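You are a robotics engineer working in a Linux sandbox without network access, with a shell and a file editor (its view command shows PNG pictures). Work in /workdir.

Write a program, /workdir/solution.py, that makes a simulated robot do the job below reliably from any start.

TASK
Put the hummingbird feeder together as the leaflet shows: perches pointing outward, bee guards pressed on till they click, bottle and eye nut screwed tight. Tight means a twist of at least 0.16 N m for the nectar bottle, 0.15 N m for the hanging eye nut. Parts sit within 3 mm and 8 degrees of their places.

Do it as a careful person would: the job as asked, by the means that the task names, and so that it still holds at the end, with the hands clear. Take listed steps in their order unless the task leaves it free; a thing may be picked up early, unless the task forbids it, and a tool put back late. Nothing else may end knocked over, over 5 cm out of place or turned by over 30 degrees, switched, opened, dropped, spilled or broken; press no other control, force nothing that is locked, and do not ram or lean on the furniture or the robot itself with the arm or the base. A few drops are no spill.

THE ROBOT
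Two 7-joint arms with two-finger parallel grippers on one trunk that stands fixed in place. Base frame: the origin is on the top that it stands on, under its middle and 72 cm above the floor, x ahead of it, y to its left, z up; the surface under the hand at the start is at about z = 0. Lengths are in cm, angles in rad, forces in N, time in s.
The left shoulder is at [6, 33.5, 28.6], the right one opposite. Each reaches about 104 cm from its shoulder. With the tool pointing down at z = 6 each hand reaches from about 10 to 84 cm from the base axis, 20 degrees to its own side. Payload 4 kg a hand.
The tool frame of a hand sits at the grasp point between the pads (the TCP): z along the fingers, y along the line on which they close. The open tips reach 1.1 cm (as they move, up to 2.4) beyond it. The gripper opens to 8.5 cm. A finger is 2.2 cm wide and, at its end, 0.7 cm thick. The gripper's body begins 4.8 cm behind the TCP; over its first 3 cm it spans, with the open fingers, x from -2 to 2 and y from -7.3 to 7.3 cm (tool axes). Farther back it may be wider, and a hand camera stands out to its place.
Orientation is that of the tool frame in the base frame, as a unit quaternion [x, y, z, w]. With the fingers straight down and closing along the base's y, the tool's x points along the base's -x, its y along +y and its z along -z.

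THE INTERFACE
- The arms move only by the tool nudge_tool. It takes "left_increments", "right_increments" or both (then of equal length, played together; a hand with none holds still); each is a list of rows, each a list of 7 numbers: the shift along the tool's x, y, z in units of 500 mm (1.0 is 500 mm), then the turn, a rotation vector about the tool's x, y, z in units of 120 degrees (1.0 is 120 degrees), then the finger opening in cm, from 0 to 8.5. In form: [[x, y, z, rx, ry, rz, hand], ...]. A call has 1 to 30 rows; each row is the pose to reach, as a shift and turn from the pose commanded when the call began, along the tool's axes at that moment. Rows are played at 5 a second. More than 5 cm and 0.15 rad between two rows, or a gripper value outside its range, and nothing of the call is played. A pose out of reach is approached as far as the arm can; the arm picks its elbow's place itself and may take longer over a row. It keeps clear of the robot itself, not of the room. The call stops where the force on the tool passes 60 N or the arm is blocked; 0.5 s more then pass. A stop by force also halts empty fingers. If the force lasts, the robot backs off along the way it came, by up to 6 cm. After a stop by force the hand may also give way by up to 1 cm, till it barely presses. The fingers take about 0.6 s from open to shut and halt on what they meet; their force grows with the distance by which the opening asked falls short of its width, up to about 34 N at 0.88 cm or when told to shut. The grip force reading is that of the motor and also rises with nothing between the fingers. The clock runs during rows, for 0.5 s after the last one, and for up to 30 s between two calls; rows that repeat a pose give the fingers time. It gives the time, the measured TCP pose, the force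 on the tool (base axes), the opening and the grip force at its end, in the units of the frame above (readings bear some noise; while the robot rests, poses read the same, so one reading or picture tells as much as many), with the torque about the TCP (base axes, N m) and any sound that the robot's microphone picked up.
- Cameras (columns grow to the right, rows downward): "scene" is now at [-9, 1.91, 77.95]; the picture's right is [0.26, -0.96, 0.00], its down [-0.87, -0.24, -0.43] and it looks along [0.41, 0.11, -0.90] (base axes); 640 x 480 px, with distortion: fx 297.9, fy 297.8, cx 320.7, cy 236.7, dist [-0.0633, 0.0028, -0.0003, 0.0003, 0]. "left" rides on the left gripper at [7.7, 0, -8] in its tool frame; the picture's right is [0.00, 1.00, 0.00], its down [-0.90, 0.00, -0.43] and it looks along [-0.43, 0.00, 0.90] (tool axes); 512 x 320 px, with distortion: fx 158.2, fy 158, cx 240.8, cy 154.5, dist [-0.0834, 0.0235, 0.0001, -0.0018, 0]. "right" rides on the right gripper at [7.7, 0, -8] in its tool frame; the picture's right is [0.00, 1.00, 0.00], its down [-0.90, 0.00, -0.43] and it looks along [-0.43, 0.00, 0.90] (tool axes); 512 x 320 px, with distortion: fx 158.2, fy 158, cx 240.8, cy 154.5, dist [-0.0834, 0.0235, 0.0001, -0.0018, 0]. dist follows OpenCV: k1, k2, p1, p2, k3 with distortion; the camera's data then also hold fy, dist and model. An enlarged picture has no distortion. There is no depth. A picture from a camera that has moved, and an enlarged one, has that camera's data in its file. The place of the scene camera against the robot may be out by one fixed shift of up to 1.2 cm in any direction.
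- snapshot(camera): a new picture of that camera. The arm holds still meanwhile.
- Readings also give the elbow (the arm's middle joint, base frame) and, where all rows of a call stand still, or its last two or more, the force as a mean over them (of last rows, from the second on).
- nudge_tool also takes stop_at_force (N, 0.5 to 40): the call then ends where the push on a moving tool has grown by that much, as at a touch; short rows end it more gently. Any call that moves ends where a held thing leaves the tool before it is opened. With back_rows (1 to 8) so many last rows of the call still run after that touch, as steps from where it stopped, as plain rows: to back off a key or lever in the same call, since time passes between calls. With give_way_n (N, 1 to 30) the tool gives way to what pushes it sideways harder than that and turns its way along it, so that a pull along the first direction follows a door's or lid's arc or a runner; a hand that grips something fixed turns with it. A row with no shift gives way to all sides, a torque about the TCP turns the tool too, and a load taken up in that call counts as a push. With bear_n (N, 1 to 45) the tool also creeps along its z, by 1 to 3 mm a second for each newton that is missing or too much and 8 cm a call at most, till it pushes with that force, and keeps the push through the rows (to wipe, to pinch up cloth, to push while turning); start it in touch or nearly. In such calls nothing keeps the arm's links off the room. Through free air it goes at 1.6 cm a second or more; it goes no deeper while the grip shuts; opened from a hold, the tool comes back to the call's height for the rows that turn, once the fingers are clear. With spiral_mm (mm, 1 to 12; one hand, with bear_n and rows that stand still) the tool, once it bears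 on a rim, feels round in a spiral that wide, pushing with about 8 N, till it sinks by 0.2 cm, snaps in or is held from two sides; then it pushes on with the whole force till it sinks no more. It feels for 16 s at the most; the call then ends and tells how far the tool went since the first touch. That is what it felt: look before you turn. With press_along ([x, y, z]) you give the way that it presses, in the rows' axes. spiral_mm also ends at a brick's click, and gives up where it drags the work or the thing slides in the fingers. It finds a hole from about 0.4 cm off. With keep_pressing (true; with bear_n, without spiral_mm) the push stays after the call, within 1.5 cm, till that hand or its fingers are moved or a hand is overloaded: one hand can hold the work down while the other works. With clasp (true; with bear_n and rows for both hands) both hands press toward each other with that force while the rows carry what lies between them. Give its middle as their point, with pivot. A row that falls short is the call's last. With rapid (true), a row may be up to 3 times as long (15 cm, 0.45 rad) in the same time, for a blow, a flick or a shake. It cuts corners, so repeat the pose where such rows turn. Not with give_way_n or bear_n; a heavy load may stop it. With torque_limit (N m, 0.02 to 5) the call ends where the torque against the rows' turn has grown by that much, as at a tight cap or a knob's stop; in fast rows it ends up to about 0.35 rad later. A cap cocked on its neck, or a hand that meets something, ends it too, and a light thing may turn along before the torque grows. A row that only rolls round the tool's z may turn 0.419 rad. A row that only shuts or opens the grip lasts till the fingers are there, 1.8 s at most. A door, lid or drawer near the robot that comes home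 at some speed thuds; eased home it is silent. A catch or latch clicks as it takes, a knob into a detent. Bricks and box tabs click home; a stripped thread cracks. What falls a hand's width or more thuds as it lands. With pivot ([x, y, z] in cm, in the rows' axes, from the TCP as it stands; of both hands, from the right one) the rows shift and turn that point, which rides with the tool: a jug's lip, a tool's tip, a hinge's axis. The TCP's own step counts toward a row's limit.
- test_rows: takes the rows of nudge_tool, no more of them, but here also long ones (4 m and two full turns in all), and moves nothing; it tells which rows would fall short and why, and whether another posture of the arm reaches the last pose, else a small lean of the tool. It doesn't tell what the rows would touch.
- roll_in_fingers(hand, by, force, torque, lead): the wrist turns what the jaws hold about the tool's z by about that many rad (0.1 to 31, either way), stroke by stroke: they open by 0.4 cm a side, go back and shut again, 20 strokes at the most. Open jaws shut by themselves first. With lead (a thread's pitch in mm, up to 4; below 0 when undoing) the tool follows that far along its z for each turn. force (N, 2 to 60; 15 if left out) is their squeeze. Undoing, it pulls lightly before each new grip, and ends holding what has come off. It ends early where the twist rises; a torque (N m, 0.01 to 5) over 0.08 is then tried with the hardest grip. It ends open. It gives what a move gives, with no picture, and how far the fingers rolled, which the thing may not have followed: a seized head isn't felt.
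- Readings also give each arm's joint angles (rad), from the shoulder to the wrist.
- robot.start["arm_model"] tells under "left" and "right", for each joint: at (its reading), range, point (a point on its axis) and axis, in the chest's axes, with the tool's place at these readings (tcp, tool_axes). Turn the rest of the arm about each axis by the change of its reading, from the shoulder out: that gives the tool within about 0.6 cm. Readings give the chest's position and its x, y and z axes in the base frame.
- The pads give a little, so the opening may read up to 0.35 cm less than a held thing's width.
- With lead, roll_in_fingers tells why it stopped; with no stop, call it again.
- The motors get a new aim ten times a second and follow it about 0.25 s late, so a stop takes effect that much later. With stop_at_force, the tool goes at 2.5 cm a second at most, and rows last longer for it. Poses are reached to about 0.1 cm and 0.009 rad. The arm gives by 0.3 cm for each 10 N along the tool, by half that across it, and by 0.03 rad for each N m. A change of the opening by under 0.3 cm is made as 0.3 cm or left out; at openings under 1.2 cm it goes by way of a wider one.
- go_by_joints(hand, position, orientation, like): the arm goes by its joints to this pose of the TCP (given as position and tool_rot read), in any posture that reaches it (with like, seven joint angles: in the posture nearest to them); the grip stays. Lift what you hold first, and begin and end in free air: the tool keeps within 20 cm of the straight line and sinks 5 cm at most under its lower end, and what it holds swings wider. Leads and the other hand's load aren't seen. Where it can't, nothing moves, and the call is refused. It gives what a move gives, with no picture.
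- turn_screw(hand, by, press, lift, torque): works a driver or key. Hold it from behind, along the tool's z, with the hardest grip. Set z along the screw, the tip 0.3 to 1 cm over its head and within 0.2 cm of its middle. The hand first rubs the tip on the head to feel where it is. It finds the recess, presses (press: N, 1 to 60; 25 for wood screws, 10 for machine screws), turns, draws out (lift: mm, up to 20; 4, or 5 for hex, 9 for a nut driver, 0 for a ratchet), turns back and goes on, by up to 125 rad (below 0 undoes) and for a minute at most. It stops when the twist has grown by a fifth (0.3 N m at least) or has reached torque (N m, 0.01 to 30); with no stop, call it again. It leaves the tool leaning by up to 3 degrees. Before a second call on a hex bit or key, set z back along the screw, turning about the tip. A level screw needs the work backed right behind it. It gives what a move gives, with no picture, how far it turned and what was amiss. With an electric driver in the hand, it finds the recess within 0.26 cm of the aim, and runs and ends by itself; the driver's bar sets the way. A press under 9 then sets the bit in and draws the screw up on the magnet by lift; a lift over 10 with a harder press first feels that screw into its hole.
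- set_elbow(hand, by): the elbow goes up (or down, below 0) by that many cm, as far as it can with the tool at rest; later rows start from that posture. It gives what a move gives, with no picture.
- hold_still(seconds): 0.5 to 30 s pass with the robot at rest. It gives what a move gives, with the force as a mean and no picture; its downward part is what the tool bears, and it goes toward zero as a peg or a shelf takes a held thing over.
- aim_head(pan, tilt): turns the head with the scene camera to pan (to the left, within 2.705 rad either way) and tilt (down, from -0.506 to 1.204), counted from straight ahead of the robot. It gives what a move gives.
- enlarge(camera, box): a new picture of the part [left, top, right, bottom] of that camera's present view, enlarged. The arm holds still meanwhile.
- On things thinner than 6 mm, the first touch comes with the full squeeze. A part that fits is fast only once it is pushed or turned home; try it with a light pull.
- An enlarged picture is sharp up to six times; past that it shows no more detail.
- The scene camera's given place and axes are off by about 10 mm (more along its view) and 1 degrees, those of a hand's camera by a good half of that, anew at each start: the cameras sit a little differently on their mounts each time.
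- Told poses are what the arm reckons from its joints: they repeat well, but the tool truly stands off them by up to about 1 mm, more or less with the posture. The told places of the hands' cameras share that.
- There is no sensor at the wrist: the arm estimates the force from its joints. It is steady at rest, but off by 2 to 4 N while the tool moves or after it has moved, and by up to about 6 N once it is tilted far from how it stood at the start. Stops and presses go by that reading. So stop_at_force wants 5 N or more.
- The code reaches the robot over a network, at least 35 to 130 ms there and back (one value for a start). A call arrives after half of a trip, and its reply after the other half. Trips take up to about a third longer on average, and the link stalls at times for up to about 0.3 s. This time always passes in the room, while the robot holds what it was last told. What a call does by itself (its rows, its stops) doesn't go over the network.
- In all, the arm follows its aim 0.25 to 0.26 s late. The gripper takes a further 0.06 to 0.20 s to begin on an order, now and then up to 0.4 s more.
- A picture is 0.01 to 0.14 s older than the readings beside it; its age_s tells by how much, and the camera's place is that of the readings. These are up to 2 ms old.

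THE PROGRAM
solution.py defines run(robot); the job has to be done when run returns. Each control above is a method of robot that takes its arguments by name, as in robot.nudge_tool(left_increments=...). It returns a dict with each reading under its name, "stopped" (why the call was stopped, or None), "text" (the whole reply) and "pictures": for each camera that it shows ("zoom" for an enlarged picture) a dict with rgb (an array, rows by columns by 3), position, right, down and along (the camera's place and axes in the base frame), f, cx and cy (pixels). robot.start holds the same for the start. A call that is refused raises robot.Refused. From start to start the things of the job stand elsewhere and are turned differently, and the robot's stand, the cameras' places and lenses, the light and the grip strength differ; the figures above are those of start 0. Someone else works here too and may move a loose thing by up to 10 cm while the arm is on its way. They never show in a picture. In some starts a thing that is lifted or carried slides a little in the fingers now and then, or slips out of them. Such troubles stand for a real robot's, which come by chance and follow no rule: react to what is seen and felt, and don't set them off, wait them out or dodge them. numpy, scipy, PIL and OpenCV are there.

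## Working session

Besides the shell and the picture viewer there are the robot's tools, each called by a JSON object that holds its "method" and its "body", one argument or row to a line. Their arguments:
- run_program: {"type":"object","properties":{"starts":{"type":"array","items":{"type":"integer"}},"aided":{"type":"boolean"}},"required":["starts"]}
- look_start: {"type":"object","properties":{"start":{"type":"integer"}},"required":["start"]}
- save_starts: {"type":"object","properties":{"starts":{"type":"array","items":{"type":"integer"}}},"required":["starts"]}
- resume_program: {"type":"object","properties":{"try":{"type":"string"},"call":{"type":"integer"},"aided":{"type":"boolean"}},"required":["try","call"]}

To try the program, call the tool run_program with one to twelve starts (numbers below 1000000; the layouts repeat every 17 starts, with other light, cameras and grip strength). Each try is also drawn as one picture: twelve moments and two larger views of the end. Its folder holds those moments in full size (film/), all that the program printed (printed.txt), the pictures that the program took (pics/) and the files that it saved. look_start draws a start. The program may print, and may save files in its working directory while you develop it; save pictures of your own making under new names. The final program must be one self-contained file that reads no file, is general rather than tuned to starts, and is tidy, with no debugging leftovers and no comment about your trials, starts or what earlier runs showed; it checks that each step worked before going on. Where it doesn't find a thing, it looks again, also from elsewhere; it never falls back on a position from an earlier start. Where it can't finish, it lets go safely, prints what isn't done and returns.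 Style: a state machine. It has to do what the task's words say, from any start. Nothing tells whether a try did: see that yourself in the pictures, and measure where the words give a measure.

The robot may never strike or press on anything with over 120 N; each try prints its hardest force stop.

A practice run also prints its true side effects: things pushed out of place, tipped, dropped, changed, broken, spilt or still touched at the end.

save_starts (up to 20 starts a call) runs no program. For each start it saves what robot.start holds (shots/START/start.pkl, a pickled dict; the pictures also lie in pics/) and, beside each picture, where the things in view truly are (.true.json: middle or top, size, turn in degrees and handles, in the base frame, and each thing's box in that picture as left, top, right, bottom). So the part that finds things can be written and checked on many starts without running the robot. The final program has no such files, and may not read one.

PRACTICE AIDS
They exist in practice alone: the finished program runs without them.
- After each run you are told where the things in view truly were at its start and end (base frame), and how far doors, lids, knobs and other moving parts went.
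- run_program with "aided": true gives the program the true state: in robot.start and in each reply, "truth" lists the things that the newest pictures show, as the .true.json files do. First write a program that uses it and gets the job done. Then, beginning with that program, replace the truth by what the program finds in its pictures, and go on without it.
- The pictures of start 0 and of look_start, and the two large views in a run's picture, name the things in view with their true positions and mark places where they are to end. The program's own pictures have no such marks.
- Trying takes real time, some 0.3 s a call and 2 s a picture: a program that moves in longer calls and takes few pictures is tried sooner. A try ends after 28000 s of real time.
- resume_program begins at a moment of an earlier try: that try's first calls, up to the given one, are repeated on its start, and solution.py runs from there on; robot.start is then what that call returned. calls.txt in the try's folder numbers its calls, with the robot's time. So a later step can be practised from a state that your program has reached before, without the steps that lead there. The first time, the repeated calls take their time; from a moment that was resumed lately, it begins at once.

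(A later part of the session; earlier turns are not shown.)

View /workdir/tmp/a.png

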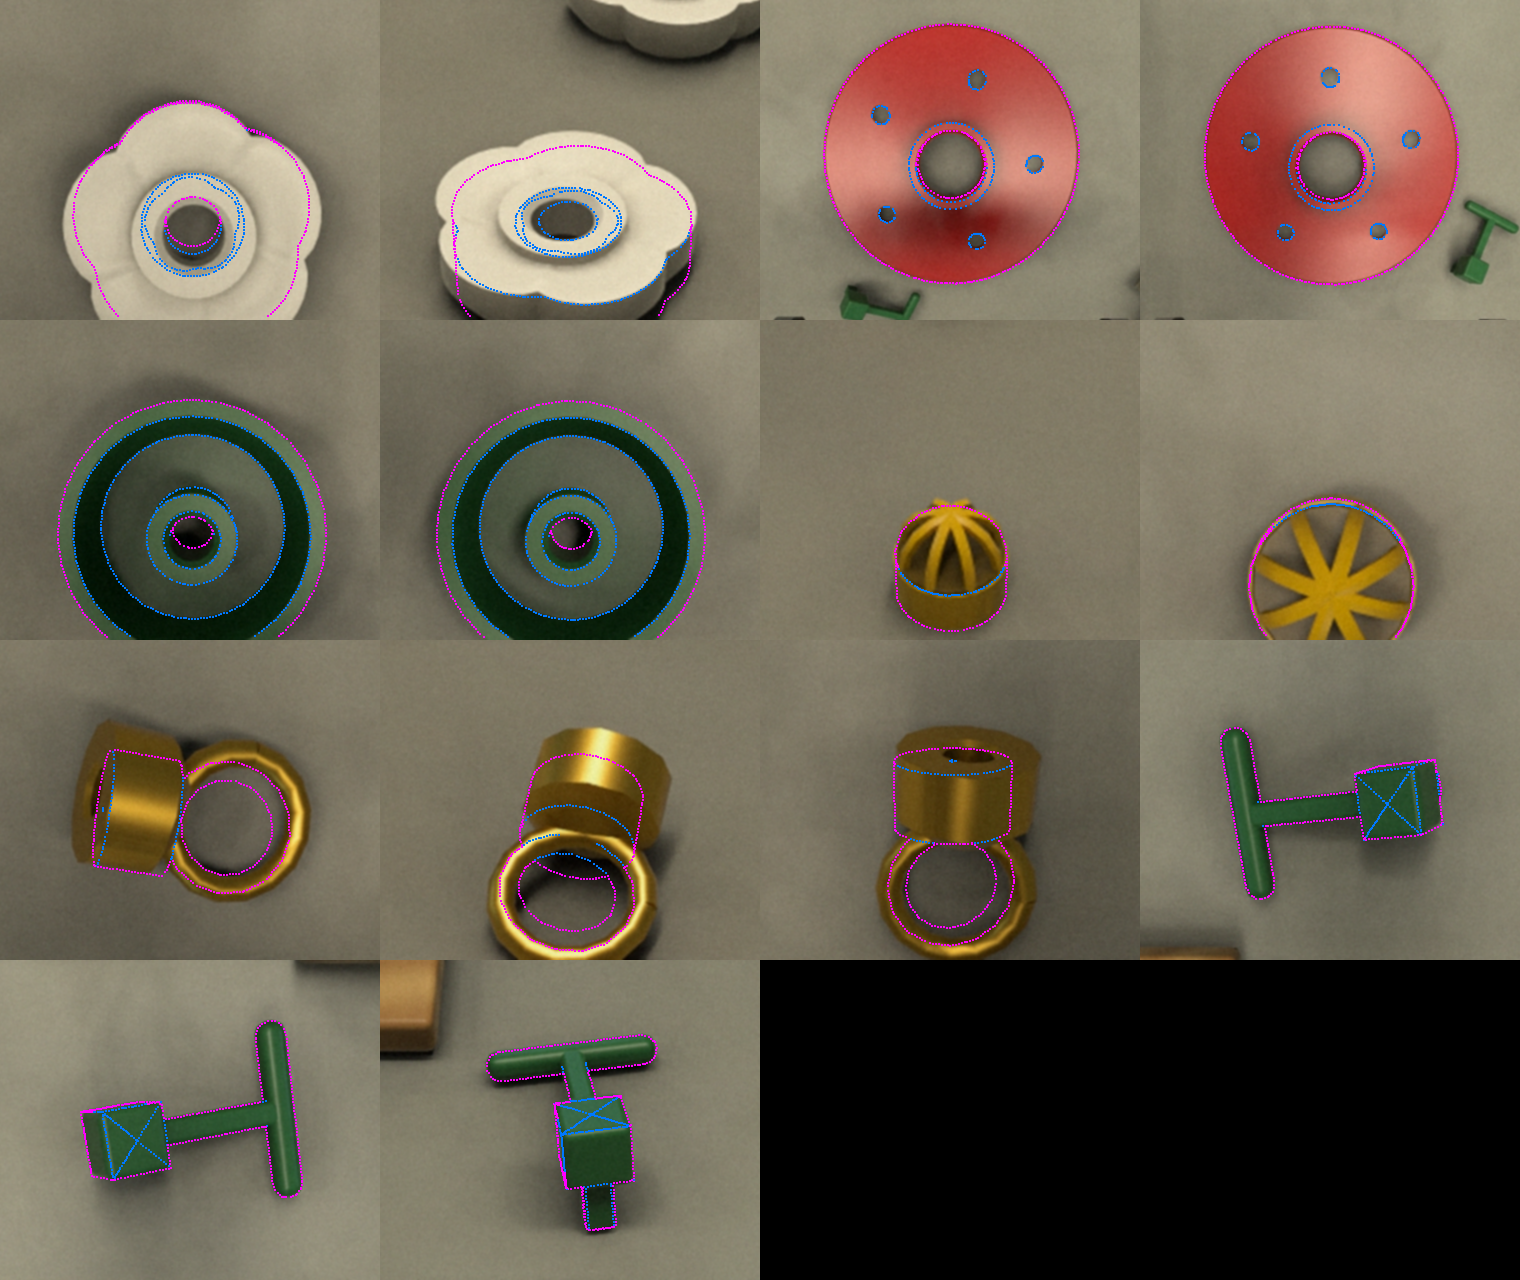

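```bash
cd /workdir; ls; ls src tmp runs; wc -l src/*.py tmp/*.py; cat src/a_frames.py src/b_solids.py
```

```text
dev.py
explib.py
mont.py
pics
runs
shots
solution.py
src
start0
tmp
runs:
002_start1
003_start0
004_start0
005_start13
005_start17
005_start7
005_start9
006_start17
007_start17

src:
a_frames.py
b_solids.py
d_kin.py
e_vision.py

tmp:
a.png
b.png
c.png
cal17.pkl
cal17b.pkl
exp2.py
g1.py
g2.py
g3.py
g4.py
geo.py
kin0.py
  114 src/a_frames.py
  101 src/b_solids.py
   97 src/d_kin.py
  262 src/e_vision.py
   49 tmp/exp2.py
   27 tmp/g1.py
    9 tmp/g2.py
   24 tmp/g3.py
   19 tmp/g4.py
   87 tmp/geo.py
   28 tmp/kin0.py
  817 total
"""Assembles the hummingbird feeder in the leaflet's order.

Lengths are in cm, angles in rad; poses are 4 x 4 matrices in the base frame.
"""
import itertools

import cv2
import numpy as np
from scipy import ndimage
from scipy.optimize import least_squares
from scipy.spatial import cKDTree
from scipy.spatial.transform import Rotation

PI = np.pi
DEG = PI / 180
X, Y, Z = np.eye(3)
HANDS = ("left", "right")


class Trouble(Exception):
    """A step did not work out; the state machine decides what comes next."""


# ---------------------------------------------------------------- frames

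def frame(rot=None, pos=None):
    pose = np.eye(4)
    if rot is not None:
        pose[:3, :3] = rot
    if pos is not None:
        pose[:3, 3] = pos
    return pose


def shift(x, y=None, z=None):
    return frame(pos=x if y is None else (x, y, z))


def turn(vector):
    return frame(Rotation.from_rotvec(vector).as_matrix())


def turn_about(vector, point):
    return shift(point) @ turn(vector) @ shift(-np.asarray(point))


def inverse(pose):
    return frame(pose[:3, :3].T, -pose[:3, :3].T @ pose[:3, 3])


def carry(pose, points):
    """Points given in the frame (or frames) `pose`, in the base frame."""
    return np.asarray(points, float) @ np.swapaxes(pose[..., :3, :3], -1, -2) + (
        pose[..., None, :3, 3] if pose.ndim > 2 else pose[:3, 3])


def norm(vector):
    return np.linalg.norm(vector, axis=-1)


def unit(vector):
    vector = np.asarray(vector, float)
    return vector / np.maximum(norm(vector), 1e-12)[..., None]


def rotvec(rot):
    return Rotation.from_matrix(rot).as_rotvec()


def gap(a, b):
    """Distance and angle between two poses."""
    return norm(a[:3, 3] - b[:3, 3]), norm(rotvec(a[:3, :3].T @ b[:3, :3]))


def angle(a, b):
    return np.arccos(np.clip(np.sum(unit(a) * unit(b), axis=-1), -1, 1))


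def wrap(value, period=2 * PI):
    return (value + period / 2) % period - period / 2


def swing(a, b):
    """The least rotation that takes direction a to direction b."""
    axis = np.cross(a, b)
    if norm(axis) < 1e-9:
        axis = np.cross(a, X if abs(unit(a)[0]) < 0.9 else Y)
    return turn(unit(axis) * angle(a, b))


def blend(a, b, share):
    """The pose that lies a share of the way from a to b."""
    rot = Rotation.from_rotvec(share * rotvec(a[:3, :3].T @ b[:3, :3])).as_matrix()
    return frame(a[:3, :3] @ rot, a[:3, 3] + share * (b[:3, 3] - a[:3, 3]))


def between(a, b, step, turn_step=0.12):
    """Evenly spaced poses after a, up to b."""
    length, twist = gap(a, b)
    count = int(max(1, np.ceil(length / step - 1e-6), np.ceil(twist / turn_step - 1e-6)))
    return [blend(a, b, (k + 1) / count) for k in range(count)]


def heading(pose):
    return np.arctan2(pose[1, 0], pose[0, 0])


def pointing(azimuth, lean=0.0):
    """Tool orientation with the fingers leaning from straight down toward the azimuth.

    For a positive lean the camera is underneath, for a negative one on top.
    """
    return turn(Z * azimuth) @ turn(Y * (PI - lean))


# ---------------------------------------------------------------- solids

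def skin(rings):
    """The closed mesh over rings of points, each counter-clockwise seen from the next."""
    rings = np.asarray(rings, float)
    count, around = rings.shape[:2]
    here = np.arange(count * around).reshape(count, around)
    beside = np.roll(here, -1, axis=1)
    quads = np.stack([here[:-1], beside[:-1], beside[1:], here[1:]], -1).reshape(-1, 4)
    return rings.reshape(-1, 3), np.vstack([quads[:, :3], quads[:, [0, 2, 3]]])


def lathe(profile, sides=24, radial=None):
    """A profile of (radius, height) turned about z, listed up the outside and down the inside."""
    phi = np.arange(sides) * 2 * PI / sides
    scale = np.ones(sides) if radial is None else radial(phi)
    return skin([np.column_stack([r * scale * np.cos(phi), r * scale * np.sin(phi), np.full(sides, z)])
                 for r, z in profile])


def prism(outline, bottom, top, bevel=0.0):
    """A convex counter-clockwise outline drawn up along z."""
    outline = np.asarray(outline, float)
    middle = outline.mean(axis=0)
    inset = outline - bevel * np.sign(outline - middle)
    levels = [(0 * outline + middle, bottom), (inset, bottom), (outline, bottom + bevel),
              (outline, top - bevel), (inset, top), (0 * outline + middle, top)]
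    return skin([np.column_stack([ring, np.full(len(ring), z)]) for ring, z in levels])


def block(xs, ys, zs, bevel=0.0):
    (x0, x1), (y0, y1), b = xs, ys, bevel
    return prism([(x0 + b, y0), (x1 - b, y0), (x1, y0 + b), (x1, y1 - b),
                  (x1 - b, y1), (x0 + b, y1), (x0, y1 - b), (x0, y0 + b)], *zs, bevel)


def placed(pose, mesh):
    return carry(pose, mesh[0]), mesh[1]


def rod(start, end, radius, sides=12):
    """A capsule."""
    along = np.subtract(end, start)
    arc = np.linspace(0, PI / 2, 4)
    profile = [(radius * np.sin(a), -radius * np.cos(a)) for a in arc]
    profile += [(radius * np.cos(a), norm(along) + radius * np.sin(a)) for a in arc]
    return placed(shift(start) @ swing(Z, along), lathe(profile, sides))


def hoop(radius, wire, sides=16):
    arc = np.arange(13) * PI / 6
    return lathe(zip(radius + wire * np.cos(arc), wire * np.sin(arc)), sides)


def repeated(count, *meshes):
    return [placed(turn(Z * 2 * PI * k / count), mesh) for k in range(count) for mesh in meshes]


class Solid:
    """A shape made of closed meshes, with the edges that a camera can see of it."""

    def __init__(self, *meshes, spacing=0.3):
        points, faces, count = [], [], 0
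        for corners, triangles in meshes:
            _, first, merged = np.unique(corners.round(5) + 0.0, axis=0, return_index=True, return_inverse=True)
            points.append(corners[first])
            faces.append(merged.ravel()[triangles] + count)
            count += len(first)
        self.points, faces = np.vstack(points), np.vstack(faces)
        a, b, c = self.points[faces].transpose(1, 0, 2)
        normals = np.cross(b - a, c - a)
        real = norm(normals) > 1e-8
        self.faces, self.normals = faces[real], unit(normals[real])
        ends = np.sort(self.faces[:, [0, 1, 1, 2, 2, 0]].reshape(-1, 2), axis=1)
        order = np.lexsort(ends.T)
        twin = np.flatnonzero((ends[order[1:]] == ends[order[:-1]]).all(axis=1))
        sides = np.column_stack([order[twin], order[twin + 1]]) // 3
        bend = angle(self.normals[sides[:, 0]], self.normals[sides[:, 1]])
        bent = bend > 1e-3
        self.edges, self.sides, self.sharp = ends[order[twin]][bent], sides[bent], bend[bent] > 40 * DEG
        self.middle = (self.points.min(axis=0) + self.points.max(axis=0)) / 2
        self.radius = norm(self.points - self.middle).max()
        self.cloud = self.surface(spacing)

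    def surface(self, spacing):
        """Points spread evenly over the faces."""
        corners = self.points[self.faces]
        steps = np.ceil(2 * norm(corners - np.roll(corners, 1, axis=1)).max(axis=1) / spacing).astype(int)
        cloud = []
        for count in np.unique(steps):
            i, j = np.triu_indices(count + 1)
            cloud.append((np.column_stack([i, j - i, count - j]) / count @ corners[steps == count]).reshape(-1, 3))
        cloud = np.vstack(cloud)
        cells = np.floor(cloud / spacing + 0.5).astype(np.int64) @ [1 << 40, 1 << 20, 1]
        return cloud[np.unique(cells, return_index=True)[1]]

    def facing(self, eye):
        """Which faces are turned toward a point given in the solid's frame."""
        return np.sum((eye - self.points[self.faces[:, 0]]) * self.normals, axis=1) > 0
```

```bash
cd /workdir; cat src/d_kin.py src/e_vision.py; cat dev.py mont.py
```

```text
# ---------------------------------------------------------------- kinematics

class Chain:
    """Forward and inverse kinematics of one arm, for many postures at once."""

    def __init__(self, model, chest):
        self.point = carry(chest, model["point"])
        self.axis = unit(np.array(model["axis"]) @ chest[:3, :3].T)
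        axes = Rotation.from_matrix(np.array(model["tool_axes"]).T).as_matrix()
        self.tool = chest @ frame(axes, model["tcp"])
        self.tool, self.point, self.axis = self.forward(-np.array(model["at"]))
        self.low, self.high = np.array(model["range"]).T
        self.shoulder = self.point[1]
        self.upper, self.fore = np.diff(self.point[[1, 3, 5], 2])
        self.hand = self.tool[2, 3] - self.point[5, 2]
        self.sense = np.sign(self.axis.sum(axis=1))

    def forward(self, q):
        """Tool pose, joint points and joint axes."""
        q = np.asarray(q, float)
        rot = np.broadcast_to(np.eye(3), q.shape[:-1] + (3, 3))
        pos = np.zeros(q.shape[:-1] + (3,))
        points, axes = [], []
        for k in range(7):
            cross = np.cross(np.eye(3), self.axis[k])
            value = q[..., k, None, None]
            points.append(rot @ self.point[k] + pos)
            axes.append(rot @ self.axis[k])
            rot = rot @ (np.eye(3) + np.sin(value) * cross + (1 - np.cos(value)) * (cross @ cross))
            pos = points[-1] - rot @ self.point[k]
        tool = np.zeros(q.shape[:-1] + (4, 4))
        tool[..., :3, :3] = rot @ self.tool[:3, :3]
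        tool[..., :3, 3] = rot @ self.tool[:3, 3] + pos
        tool[..., 3, 3] = 1
        return tool, np.stack(points, -2), np.stack(axes, -2)

    def settle(self, q, target, rounds=3):
        """Least-motion steps toward the target, as the arm takes them; also the miss."""
        for last in [False] * rounds + [True]:
            tool, points, axes = self.forward(q)
            twist = 0.5 * np.cross(tool[..., :3, :3], target[..., :3, :3], axis=-2).sum(axis=-1)
            error = np.concatenate([(target[..., :3, 3] - tool[..., :3, 3]) / 100, twist], -1)
            if last:
                return q, 100 * norm(error[..., :3]) + 20 * norm(twist)
            jac = np.concatenate([np.cross(axes, tool[..., None, :3, 3] - points) / 100, axes], -1)
            square = np.swapaxes(jac, -1, -2) @ jac + 1e-5 * np.eye(6)
            q = q + np.clip((jac @ np.linalg.solve(square, error[..., None]))[..., 0], -0.4, 0.4)

    def slack(self, q):
        """How far the nearest joint is from its end."""
        return np.minimum(q - self.low, self.high - q).min(axis=-1)

    def postures(self, targets, swivels=(0.0, 0.45, -0.45, 0.9, -0.9)):
        """Elbow-up postures that reach the targets: the target's index and the joint angles."""
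        targets = np.asarray(targets)
        wrist = (targets[:, :3, 3] - self.hand * targets[:, :3, 2] - self.shoulder)[:, None]
        cosine = (norm(wrist) ** 2 - self.upper ** 2 - self.fore ** 2) / (2 * self.upper * self.fore)
        q = np.zeros((len(targets), len(swivels), 7))
        q[..., 2] = swivels
        q[..., 3] = np.arccos(np.clip(cosine, -1, 0.995))
        out = self.fore * np.sin(q[..., 3])
        ahead, aside = out * np.cos(q[..., 2]), out * np.sin(q[..., 2])
        up = self.upper + self.fore * np.cos(q[..., 3])
        rise = np.clip(wrist[..., 2] / np.hypot(ahead, up), -1, 1)
        q[..., 1] = np.arccos(rise) - np.arctan2(ahead, up)
        reach = ahead * np.cos(q[..., 1]) + up * np.sin(q[..., 1])
        q[..., 0] = wrap(np.arctan2(wrist[..., 1], wrist[..., 0]) - np.arctan2(aside, reach))
        index = np.repeat(np.arange(len(targets)), len(swivels))
        near = cosine[index, 0] < 1.02
        q, index = q.reshape(-1, 7)[near], index[near]
        if not len(q):
            return index, q
        bare = self.forward(q * self.sense)[0][:, :3, :3] @ self.tool[:3, :3].T
        rest = np.swapaxes(bare, 1, 2) @ targets[index, :3, :3] @ self.tool[:3, :3].T
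        q[:, 4] = np.arctan2(rest[:, 1, 2], rest[:, 0, 2])
        q[:, 5] = np.arccos(np.clip(rest[:, 2, 2], -1, 1))
        q[:, 6] = np.arctan2(rest[:, 2, 1], -rest[:, 2, 0])
        flipped = wrap(q * [1, 1, 1, 1, 1, -1, 1] + [0, 0, 0, 0, PI, 0, PI])
        q, index = np.vstack([q, flipped]) * self.sense, np.tile(index, 2)
        natural = (self.slack(q) > -0.05) & (np.abs(q[:, 4]) < 2.3)
        q, index = q[natural], index[natural]
        q, miss = self.settle(q, targets[index], 4)
        good = (miss < 0.05) & (self.slack(q) > 0.04)
        return index[good], q[good]

    def follow(self, q, poses):
        """The postures that the arm passes along a list of poses, and whether it manages."""
        path, good = [], True
        for pose in poses:
            after, miss = self.settle(q, pose)
            good = good & (miss < 0.1) & (self.slack(after) > 0.03)
            good = good & (np.abs(after - q).max(axis=-1) < 0.45)
            q = after
            path.append(q)
        return np.array(path), good


# ---------------------------------------------------------------- pictures and model fitting

class Body:
    """A solid at a pose, with what is believed of that pose before it is fitted."""

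    def __init__(self, solid, pose, spread=None, inner=1.0):
        self.solid, self.pose, self.belief, self.inner = solid, pose, pose, inner
        self.spread = np.broadcast_to(FREE if spread is None else spread, 6)
        self.score = 0.0
        self.seen = 0


FREE = (3.0, 3.0, 3.0, 1.0, 1.0, 1.0)
FLAT = (3.0, 3.0, 0.02, 0.002, 0.002, 1.0)
FIXED = 1e-4


class Eye:
    """A camera, with the correction from its told pose to its true one."""

    def __init__(self, name):
        self.name, self.fix = name, np.eye(4)
        self.spread = np.array([1.2] * 3 + [0.02] * 3) * (1.0 if name == "scene" else 0.6)


def told_pose(picture):
    axes = np.column_stack([picture[key] for key in ("right", "down", "along")])
    return frame(Rotation.from_matrix(axes).as_matrix(), picture["position"])


class View:
    """An enlarged picture, which has no distortion, and what hides things in it."""

    def __init__(self, picture, eye, screens=()):
        self.eye, self.told, self.screens = eye, told_pose(picture), list(screens)
        self.focal, self.centre = picture["f"], np.array([picture["cx"], picture["cy"]])
        self.rgb = cv2.GaussianBlur(np.asarray(picture["rgb"], np.float32), (0, 0), 0.8)
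        self.size = np.array(self.rgb.shape[1::-1])
        mix = np.float32([[0.3, 0.5, 0.2], [0.9, -0.9, 0.0], [0.3, 0.3, -0.6]])
        self.tone = self.rgb @ mix.T
        self.light = cv2.GaussianBlur(self.tone[..., 0], (0, 0), 8)[..., None] + 20
        self.slopes = [cv2.Sobel(self.tone, cv2.CV_32F, dx, 1 - dx, scale=1 / 8) / self.light for dx in (1, 0)]
        self.fields = {}

    @property
    def pose(self):
        return self.told @ self.eye.fix

    def local(self, points):
        return carry(inverse(self.pose), points)

    def pixels(self, local):
        return local[..., :2] / np.maximum(local[..., 2:], 1e-3) * self.focal + self.centre

    def project(self, points):
        return self.pixels(self.local(points))

    def scale(self, point):
        """Pixels per cm at a point."""
        return self.focal / max(self.local(point)[2], 1.0)

    def rays(self, pixels):
        flat = (np.asarray(pixels, float) - self.centre) / self.focal
        return np.concatenate([flat, np.ones_like(flat[..., :1])], -1) @ self.pose[:3, :3].T

    def on_level(self, pixels, height):
        rays, origin = self.rays(pixels), self.pose[:3, 3]
        return origin + rays * (height - origin[2]) / np.minimum(rays[..., 2:], -1e-3)

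    def shows(self, pixels, margin=2):
        return ((pixels > margin) & (pixels < self.size - 1 - margin)).all(axis=-1)

    def field(self, shrink):
        """Edge directions (as doubled angles) times their distinctness, in a shrunk picture."""
        if shrink not in self.fields:
            tone = cv2.GaussianBlur(self.tone, (0, 0), 0.45 * shrink)[::shrink, ::shrink]
            light = self.light[::shrink, ::shrink]
            gx, gy = (cv2.Sobel(tone, cv2.CV_32F, dx, 1 - dx, scale=1 / 8) / light for dx in (1, 0))
            doubled = np.dstack([(gx * gx - gy * gy).sum(axis=2), (2 * gx * gy).sum(axis=2)])
            self.fields[shrink] = doubled / (norm(doubled)[..., None] + np.float32(0.035 ** 2))
        return self.fields[shrink]


def sample(image, pixels):
    """The image's values at pixels given as an (n, m, 2) array."""
    return cv2.remap(image, pixels.astype(np.float32), None, cv2.INTER_LINEAR, borderMode=cv2.BORDER_REPLICATE)


def hidden(view, local, solids, slack=0.04):
    """Which points, given in the camera's frame, lie behind any of the (solid, pose) pairs."""
    result = np.zeros(len(local), bool)
    for solid, pose in solids:
        pose = inverse(view.pose) @ pose
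        middle = carry(pose, solid.middle)
        near = np.flatnonzero(~result & (norm(np.cross(unit(local), middle)) < solid.radius))
        if not len(near):
            continue
        corners = carry(pose, solid.points)[solid.faces[solid.facing(inverse(pose)[:3, 3])]]
        spans = np.cross(np.roll(corners, -1, axis=1), np.roll(corners, -2, axis=1))
        volume = np.sum(spans[:, 0] * corners[:, 0], axis=1)
        spans = (spans[np.abs(volume) > 1e-7] / volume[np.abs(volume) > 1e-7, None, None]).astype(np.float32)
        points = (local[near] * (1 - slack / norm(local[near]))[:, None]).astype(np.float32).T
        a, b, c = (spans[:, k] @ points for k in range(3))
        result[near] = ((np.minimum(np.minimum(a, b), c) >= 0) & (a + b + c > 1)).any(axis=0)
    return result


class Outline:
    """Points along the edges of a body that show in a view."""

    def __init__(self, view, body, others=(), most=700):
        self.view, self.body, solid = view, body, body.solid
        eye = carry(inverse(body.pose), view.pose[:3, 3])
        front = solid.facing(eye)[solid.sides]
        turning = front[:, 0] != front[:, 1]
        chosen = np.flatnonzero(turning | (solid.sharp & front.any(axis=1) & (body.inner > 0)))
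        start, end = solid.points[solid.edges[chosen]].transpose(1, 0, 2)
        lengths = norm(np.cross(end - start, unit(start - eye)))
        total = np.cumsum(lengths)
        step = max(3 / view.scale(carry(body.pose, solid.middle)), total[-1] / (2 * most))
        marks = np.arange(step / 2, total[-1], step)
        which = np.searchsorted(total, marks)
        self.tangents = (end - start)[which]
        self.points = end[which] - self.tangents * ((total[which] - marks) / lengths[which])[:, None]
        local, pixels, normals = self.locate()
        keep = view.shows(pixels, 3) & (local[:, 2] > 2)
        keep[keep] = ~hidden(view, local[keep], [(solid, body.pose), *others, *view.screens])
        local, normals = local[keep], np.pad(normals[keep], ((0, 0), (0, 1)))
        aside = normals * 2 * local[:, 2:] / view.focal
        self.rim = np.zeros(len(local))
        for sign in (1, -1):
            self.rim += sign * ~hidden(view, 50 * (local + sign * aside), [(solid, body.pose)])
        self.points, self.tangents = self.points[keep], self.tangents[keep]
        self.weight = np.where(self.rim != 0, 1.0, body.inner)

    def locate(self):
        """The points in the camera's frame and in the picture, and the edges' normals there."""
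        pose = inverse(self.view.pose) @ self.body.pose
        local = carry(pose, self.points)
        normals = unit(np.cross(local, self.tangents @ pose[:3, :3].T)[:, :2])
        return local, self.view.pixels(local), normals

    def seek(self, reach):
        """For each point the offset along its normal to the likeliest edge, and how distinct that is."""
        _, pixels, normals = self.locate()
        span = int(np.ceil(2 * reach)) + 1
        steps = np.arange(-span, span + 1)
        probe = pixels[:, None] + steps[:, None] * normals[:, None]
        gx, gy = (sample(slope, probe) for slope in self.view.slopes)
        nx, ny = normals[:, 0, None, None], normals[:, 1, None, None]
        across = norm(gx * nx + gy * ny)
        strength = np.maximum(across - 1.2 * norm(gx * ny - gy * nx), 0)[:, 1:-1]
        before, here, after = across[:, :-2], across[:, 1:-1], across[:, 2:]
        peak = (here >= before) & (here > after)
        merit = peak * strength / (strength + 0.04) * np.exp(-0.5 * (steps[1:-1] / reach) ** 2)
        best = np.arange(len(pixels)), merit.argmax(axis=1)
        bend = np.minimum(before - 2 * here + after, -1e-6)[best]
        offset = steps[1:-1][best[1]] + np.clip(0.5 * (before - after)[best] / bend, -0.5, 0.5)
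        distinct = (peak * strength)[best] ** 2
        self.marks = pixels + offset[:, None] * normals
        self.trust = distinct / (distinct + 0.012 ** 2)
        return offset

    def match(self, tolerance):
        """The weighted share of the points that have an edge on them."""
        if not self.weight.sum():
            return 0.0
        close = np.exp(-0.5 * (self.seek(tolerance) / tolerance) ** 2)
        return float(np.average(self.trust * close, weights=self.weight))

    def best_shift(self, reach):
        """Slides the outline by up to `reach` pixels: the best agreement and its shift."""
        if self.weight.sum() < 5:
            return 0.0, np.zeros(2)
        _, pixels, normals = self.locate()
        shrink = int(np.clip(np.ptp(pixels, axis=0).max() / 70, 1, 4))
        span = int(np.ceil(reach / shrink))
        field = np.pad(self.view.field(shrink), ((span, span + 1), (span, span + 1), (0, 0)))
        cells = np.rint(pixels / shrink).astype(int)
        low, high = cells.min(axis=0), cells.max(axis=0) + 1
        stamp = np.zeros((*(high - low)[::-1], 2), np.float32)
        doubled = np.column_stack([normals[:, 0] ** 2 - normals[:, 1] ** 2, 2 * normals[:, 0] * normals[:, 1]])
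        np.add.at(stamp, tuple((cells - low).T[::-1]), doubled * self.weight[:, None] / self.weight.sum())
        agreement = cv2.matchTemplate(field[low[1]:high[1] + 2 * span, low[0]:high[0] + 2 * span], stamp, cv2.TM_CCORR)
        _, top, _, where = cv2.minMaxLoc(agreement)
        return top, (np.array(where) - span) * float(shrink)


def slide(view, body, reach, others=(), level=True):
    """Moves a body by up to `reach` cm to where its edges agree best with the picture."""
    middle = carry(body.pose, body.solid.middle)
    agreement, moved = Outline(view, body, others, 350).best_shift(reach * view.scale(middle))
    pixel = view.project(middle) + moved
    across = view.pose[:3, 3] + view.rays(pixel) * view.local(middle)[2]
    body.pose = shift((view.on_level(pixel, middle[2]) if level else across) - middle) @ body.pose
    return agreement


def fit(bodies, views, reaches=(5, 3, 1.5, 1.2), others=(), eyes=()):
    """Fits the bodies' poses, and the given cameras' corrections, to the edges in the views."""
    slots = {id(item): slice(6 * k, 6 * k + 6) for k, item in enumerate([*bodies, *eyes])}
    for reach in reaches:
        outlines = [Outline(view, body, [*others, *((b.solid, b.pose) for b in bodies if b is not body)])
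                    for view in views for body in bodies]
        outlines = [outline for outline in outlines if outline.weight.sum() > 5]
        for step in range(4):
            square, pull = np.zeros((6 * len(slots),) * 2), np.zeros(6 * len(slots))
            for item in (*bodies, *eyes):
                if item in eyes:
                    error = np.r_[item.fix[:3, 3], rotvec(item.fix[:3, :3])]
                else:
                    middles = carry(np.array([item.pose, item.belief]), [item.solid.middle])[:, 0]
                    error = np.r_[middles[0] - middles[1], rotvec(item.pose[:3, :3] @ item.belief[:3, :3].T)]
                square[slots[id(item)], slots[id(item)]] = np.diag(1 / item.spread ** 2)
                pull[slots[id(item)]] = -error / item.spread ** 2
            for outline in outlines:
                view, body = outline.view, outline.body
                if step % 2 == 0:
                    outline.seek(reach)
                local, pixels, normals = outline.locate()
                miss = np.sum((outline.marks - pixels) * normals, axis=1)
                weight = outline.weight * outline.trust / (1 + (miss / (0.7 * reach)) ** 2) ** 2
                weight *= min(1.0, 80 / outline.weight.sum()) / 0.6 ** 2
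                slope = np.column_stack([normals, -np.sum(normals * local[:, :2], axis=1) / local[:, 2]])
                slope *= view.focal / local[:, 2:]
                world = slope @ view.pose[:3, :3].T
                lever = (outline.points - body.solid.middle) @ body.pose[:3, :3].T
                jac = np.zeros((len(miss), len(pull)))
                jac[:, slots[id(body)]] = np.hstack([world, np.cross(lever, world)])
                if view.eye in eyes:
                    jac[:, slots[id(view.eye)]] = -np.hstack([slope, np.cross(local, slope)])
                square += jac.T @ (jac * weight[:, None])
                pull += jac.T @ (miss * weight)
            change = np.linalg.solve(square, pull).reshape(-1, 2, 3)
            for body, (move, twist) in zip(bodies, change):
                body.pose = shift(move) @ turn_about(twist, carry(body.pose, body.solid.middle)) @ body.pose
            for eye, (move, twist) in zip(eyes, change[len(bodies):]):
                eye.fix = eye.fix @ shift(move) @ turn(twist)
    for body in bodies:
        own = [outline for outline in outlines if outline.body is body]
        body.seen = sum(outline.weight.sum() for outline in own)
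        body.score = min((outline.match(max(1.3, 0.03 * outline.view.scale(body.pose[:3, 3]))) for outline in own),
                         default=0.0)


def align_eye(eye, views, poses, solid):
    """Sets a camera's correction so that a solid's poses, found view by view, become one on the table."""
    marks = solid.middle + solid.radius * np.array([X, -X, Y, -Y]) * 0.7
    local = [view.local(carry(pose, marks)) for view, pose in zip(views, poses)]

    def unpack(values):
        return shift(values[:3]) @ turn(values[3:6]), shift(*values[6:8], 0) @ turn(Z * values[8])

    def misses(values):
        fix, pose = unpack(values)
        errors = [carry(view.told @ fix, seen) - carry(pose, marks) for view, seen in zip(views, local)]
        return np.r_[np.ravel(errors) / 0.1, values[:6] / eye.spread]

    eye.fix, pose = unpack(least_squares(misses, np.r_[np.zeros(6), poses[0][:2, 3], heading(poses[0])]).x)
    return pose

"""Offline helpers."""
import glob,json,pickle,sys,cv2,numpy as np
from mont import mont
def load(*names):
    src=''.join(open(f).read() for f in sorted(glob.glob('src/*.py')) if not names or f.split('/')[1][0] in names)
    import types; m=types.ModuleType('sol'); exec(compile(src,'sol','exec'),m.__dict__); return m
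def pic(path):
    d=json.load(open(path[:-4]+'.json')); d['rgb']=cv2.imread(path)[:,:,::-1]; return d
def draw(m,view,bodies,others=(),k=1,crop=None):
    im=cv2.resize(view.rgb[:,:,::-1].clip(0,255).astype(np.uint8),None,fx=k,fy=k,interpolation=cv2.INTER_CUBIC)
    allp=[]
    for b in bodies:
        o=m.Outline(view,b,[*others,*((c.solid,c.pose) for c in bodies if c is not b)],1200)
        _,px,_=o.locate(); allp.append(px)
        for p,r in zip(px,o.rim):
            x,y=np.rint((p+.5)*k-.5).astype(int); im[y:y+1+(k>1),x:x+1+(k>1)]=(255,0,255) if r else (255,120,0)
    if crop and len(np.vstack(allp)):
        c=(np.vstack(allp).min(0)+np.vstack(allp).max(0))/2*k; w,h=crop
        x=int(np.clip(c[0]-w/2,0,max(0,im.shape[1]-w))); y=int(np.clip(c[1]-h/2,0,max(0,im.shape[0]-h))); im=im[y:y+h,x:x+w].copy()
    return im
import sys,cv2,numpy as np
def mont(files,out,cols=2,scale=1.0,label=True):
    ims=[]
    for f in files:
        im=cv2.imread(f) if isinstance(f,str) else f
        if scale!=1: im=cv2.resize(im,None,fx=scale,fy=scale,interpolation=cv2.INTER_AREA if scale<1 else cv2.INTER_CUBIC)
        if label and isinstance(f,str): cv2.putText(im,f.split('/')[-1][:-4],(2,12),0,0.4,(0,255,255),1)
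        ims.append(im)
    h=max(i.shape[0] for i in ims); w=max(i.shape[1] for i in ims)
    rows=(len(ims)+cols-1)//cols
    M=np.zeros((rows*h,cols*w,3),np.uint8)
    for k,i in enumerate(ims): M[k//cols*h:k//cols*h+i.shape[0],k%cols*w:k%cols*w+i.shape[1]]=i
    cv2.imwrite(out,M)
if __name__=='__main__':
    mont(sys.argv[4:],sys.argv[1],int(sys.argv[2]),float(sys.argv[3]))
```

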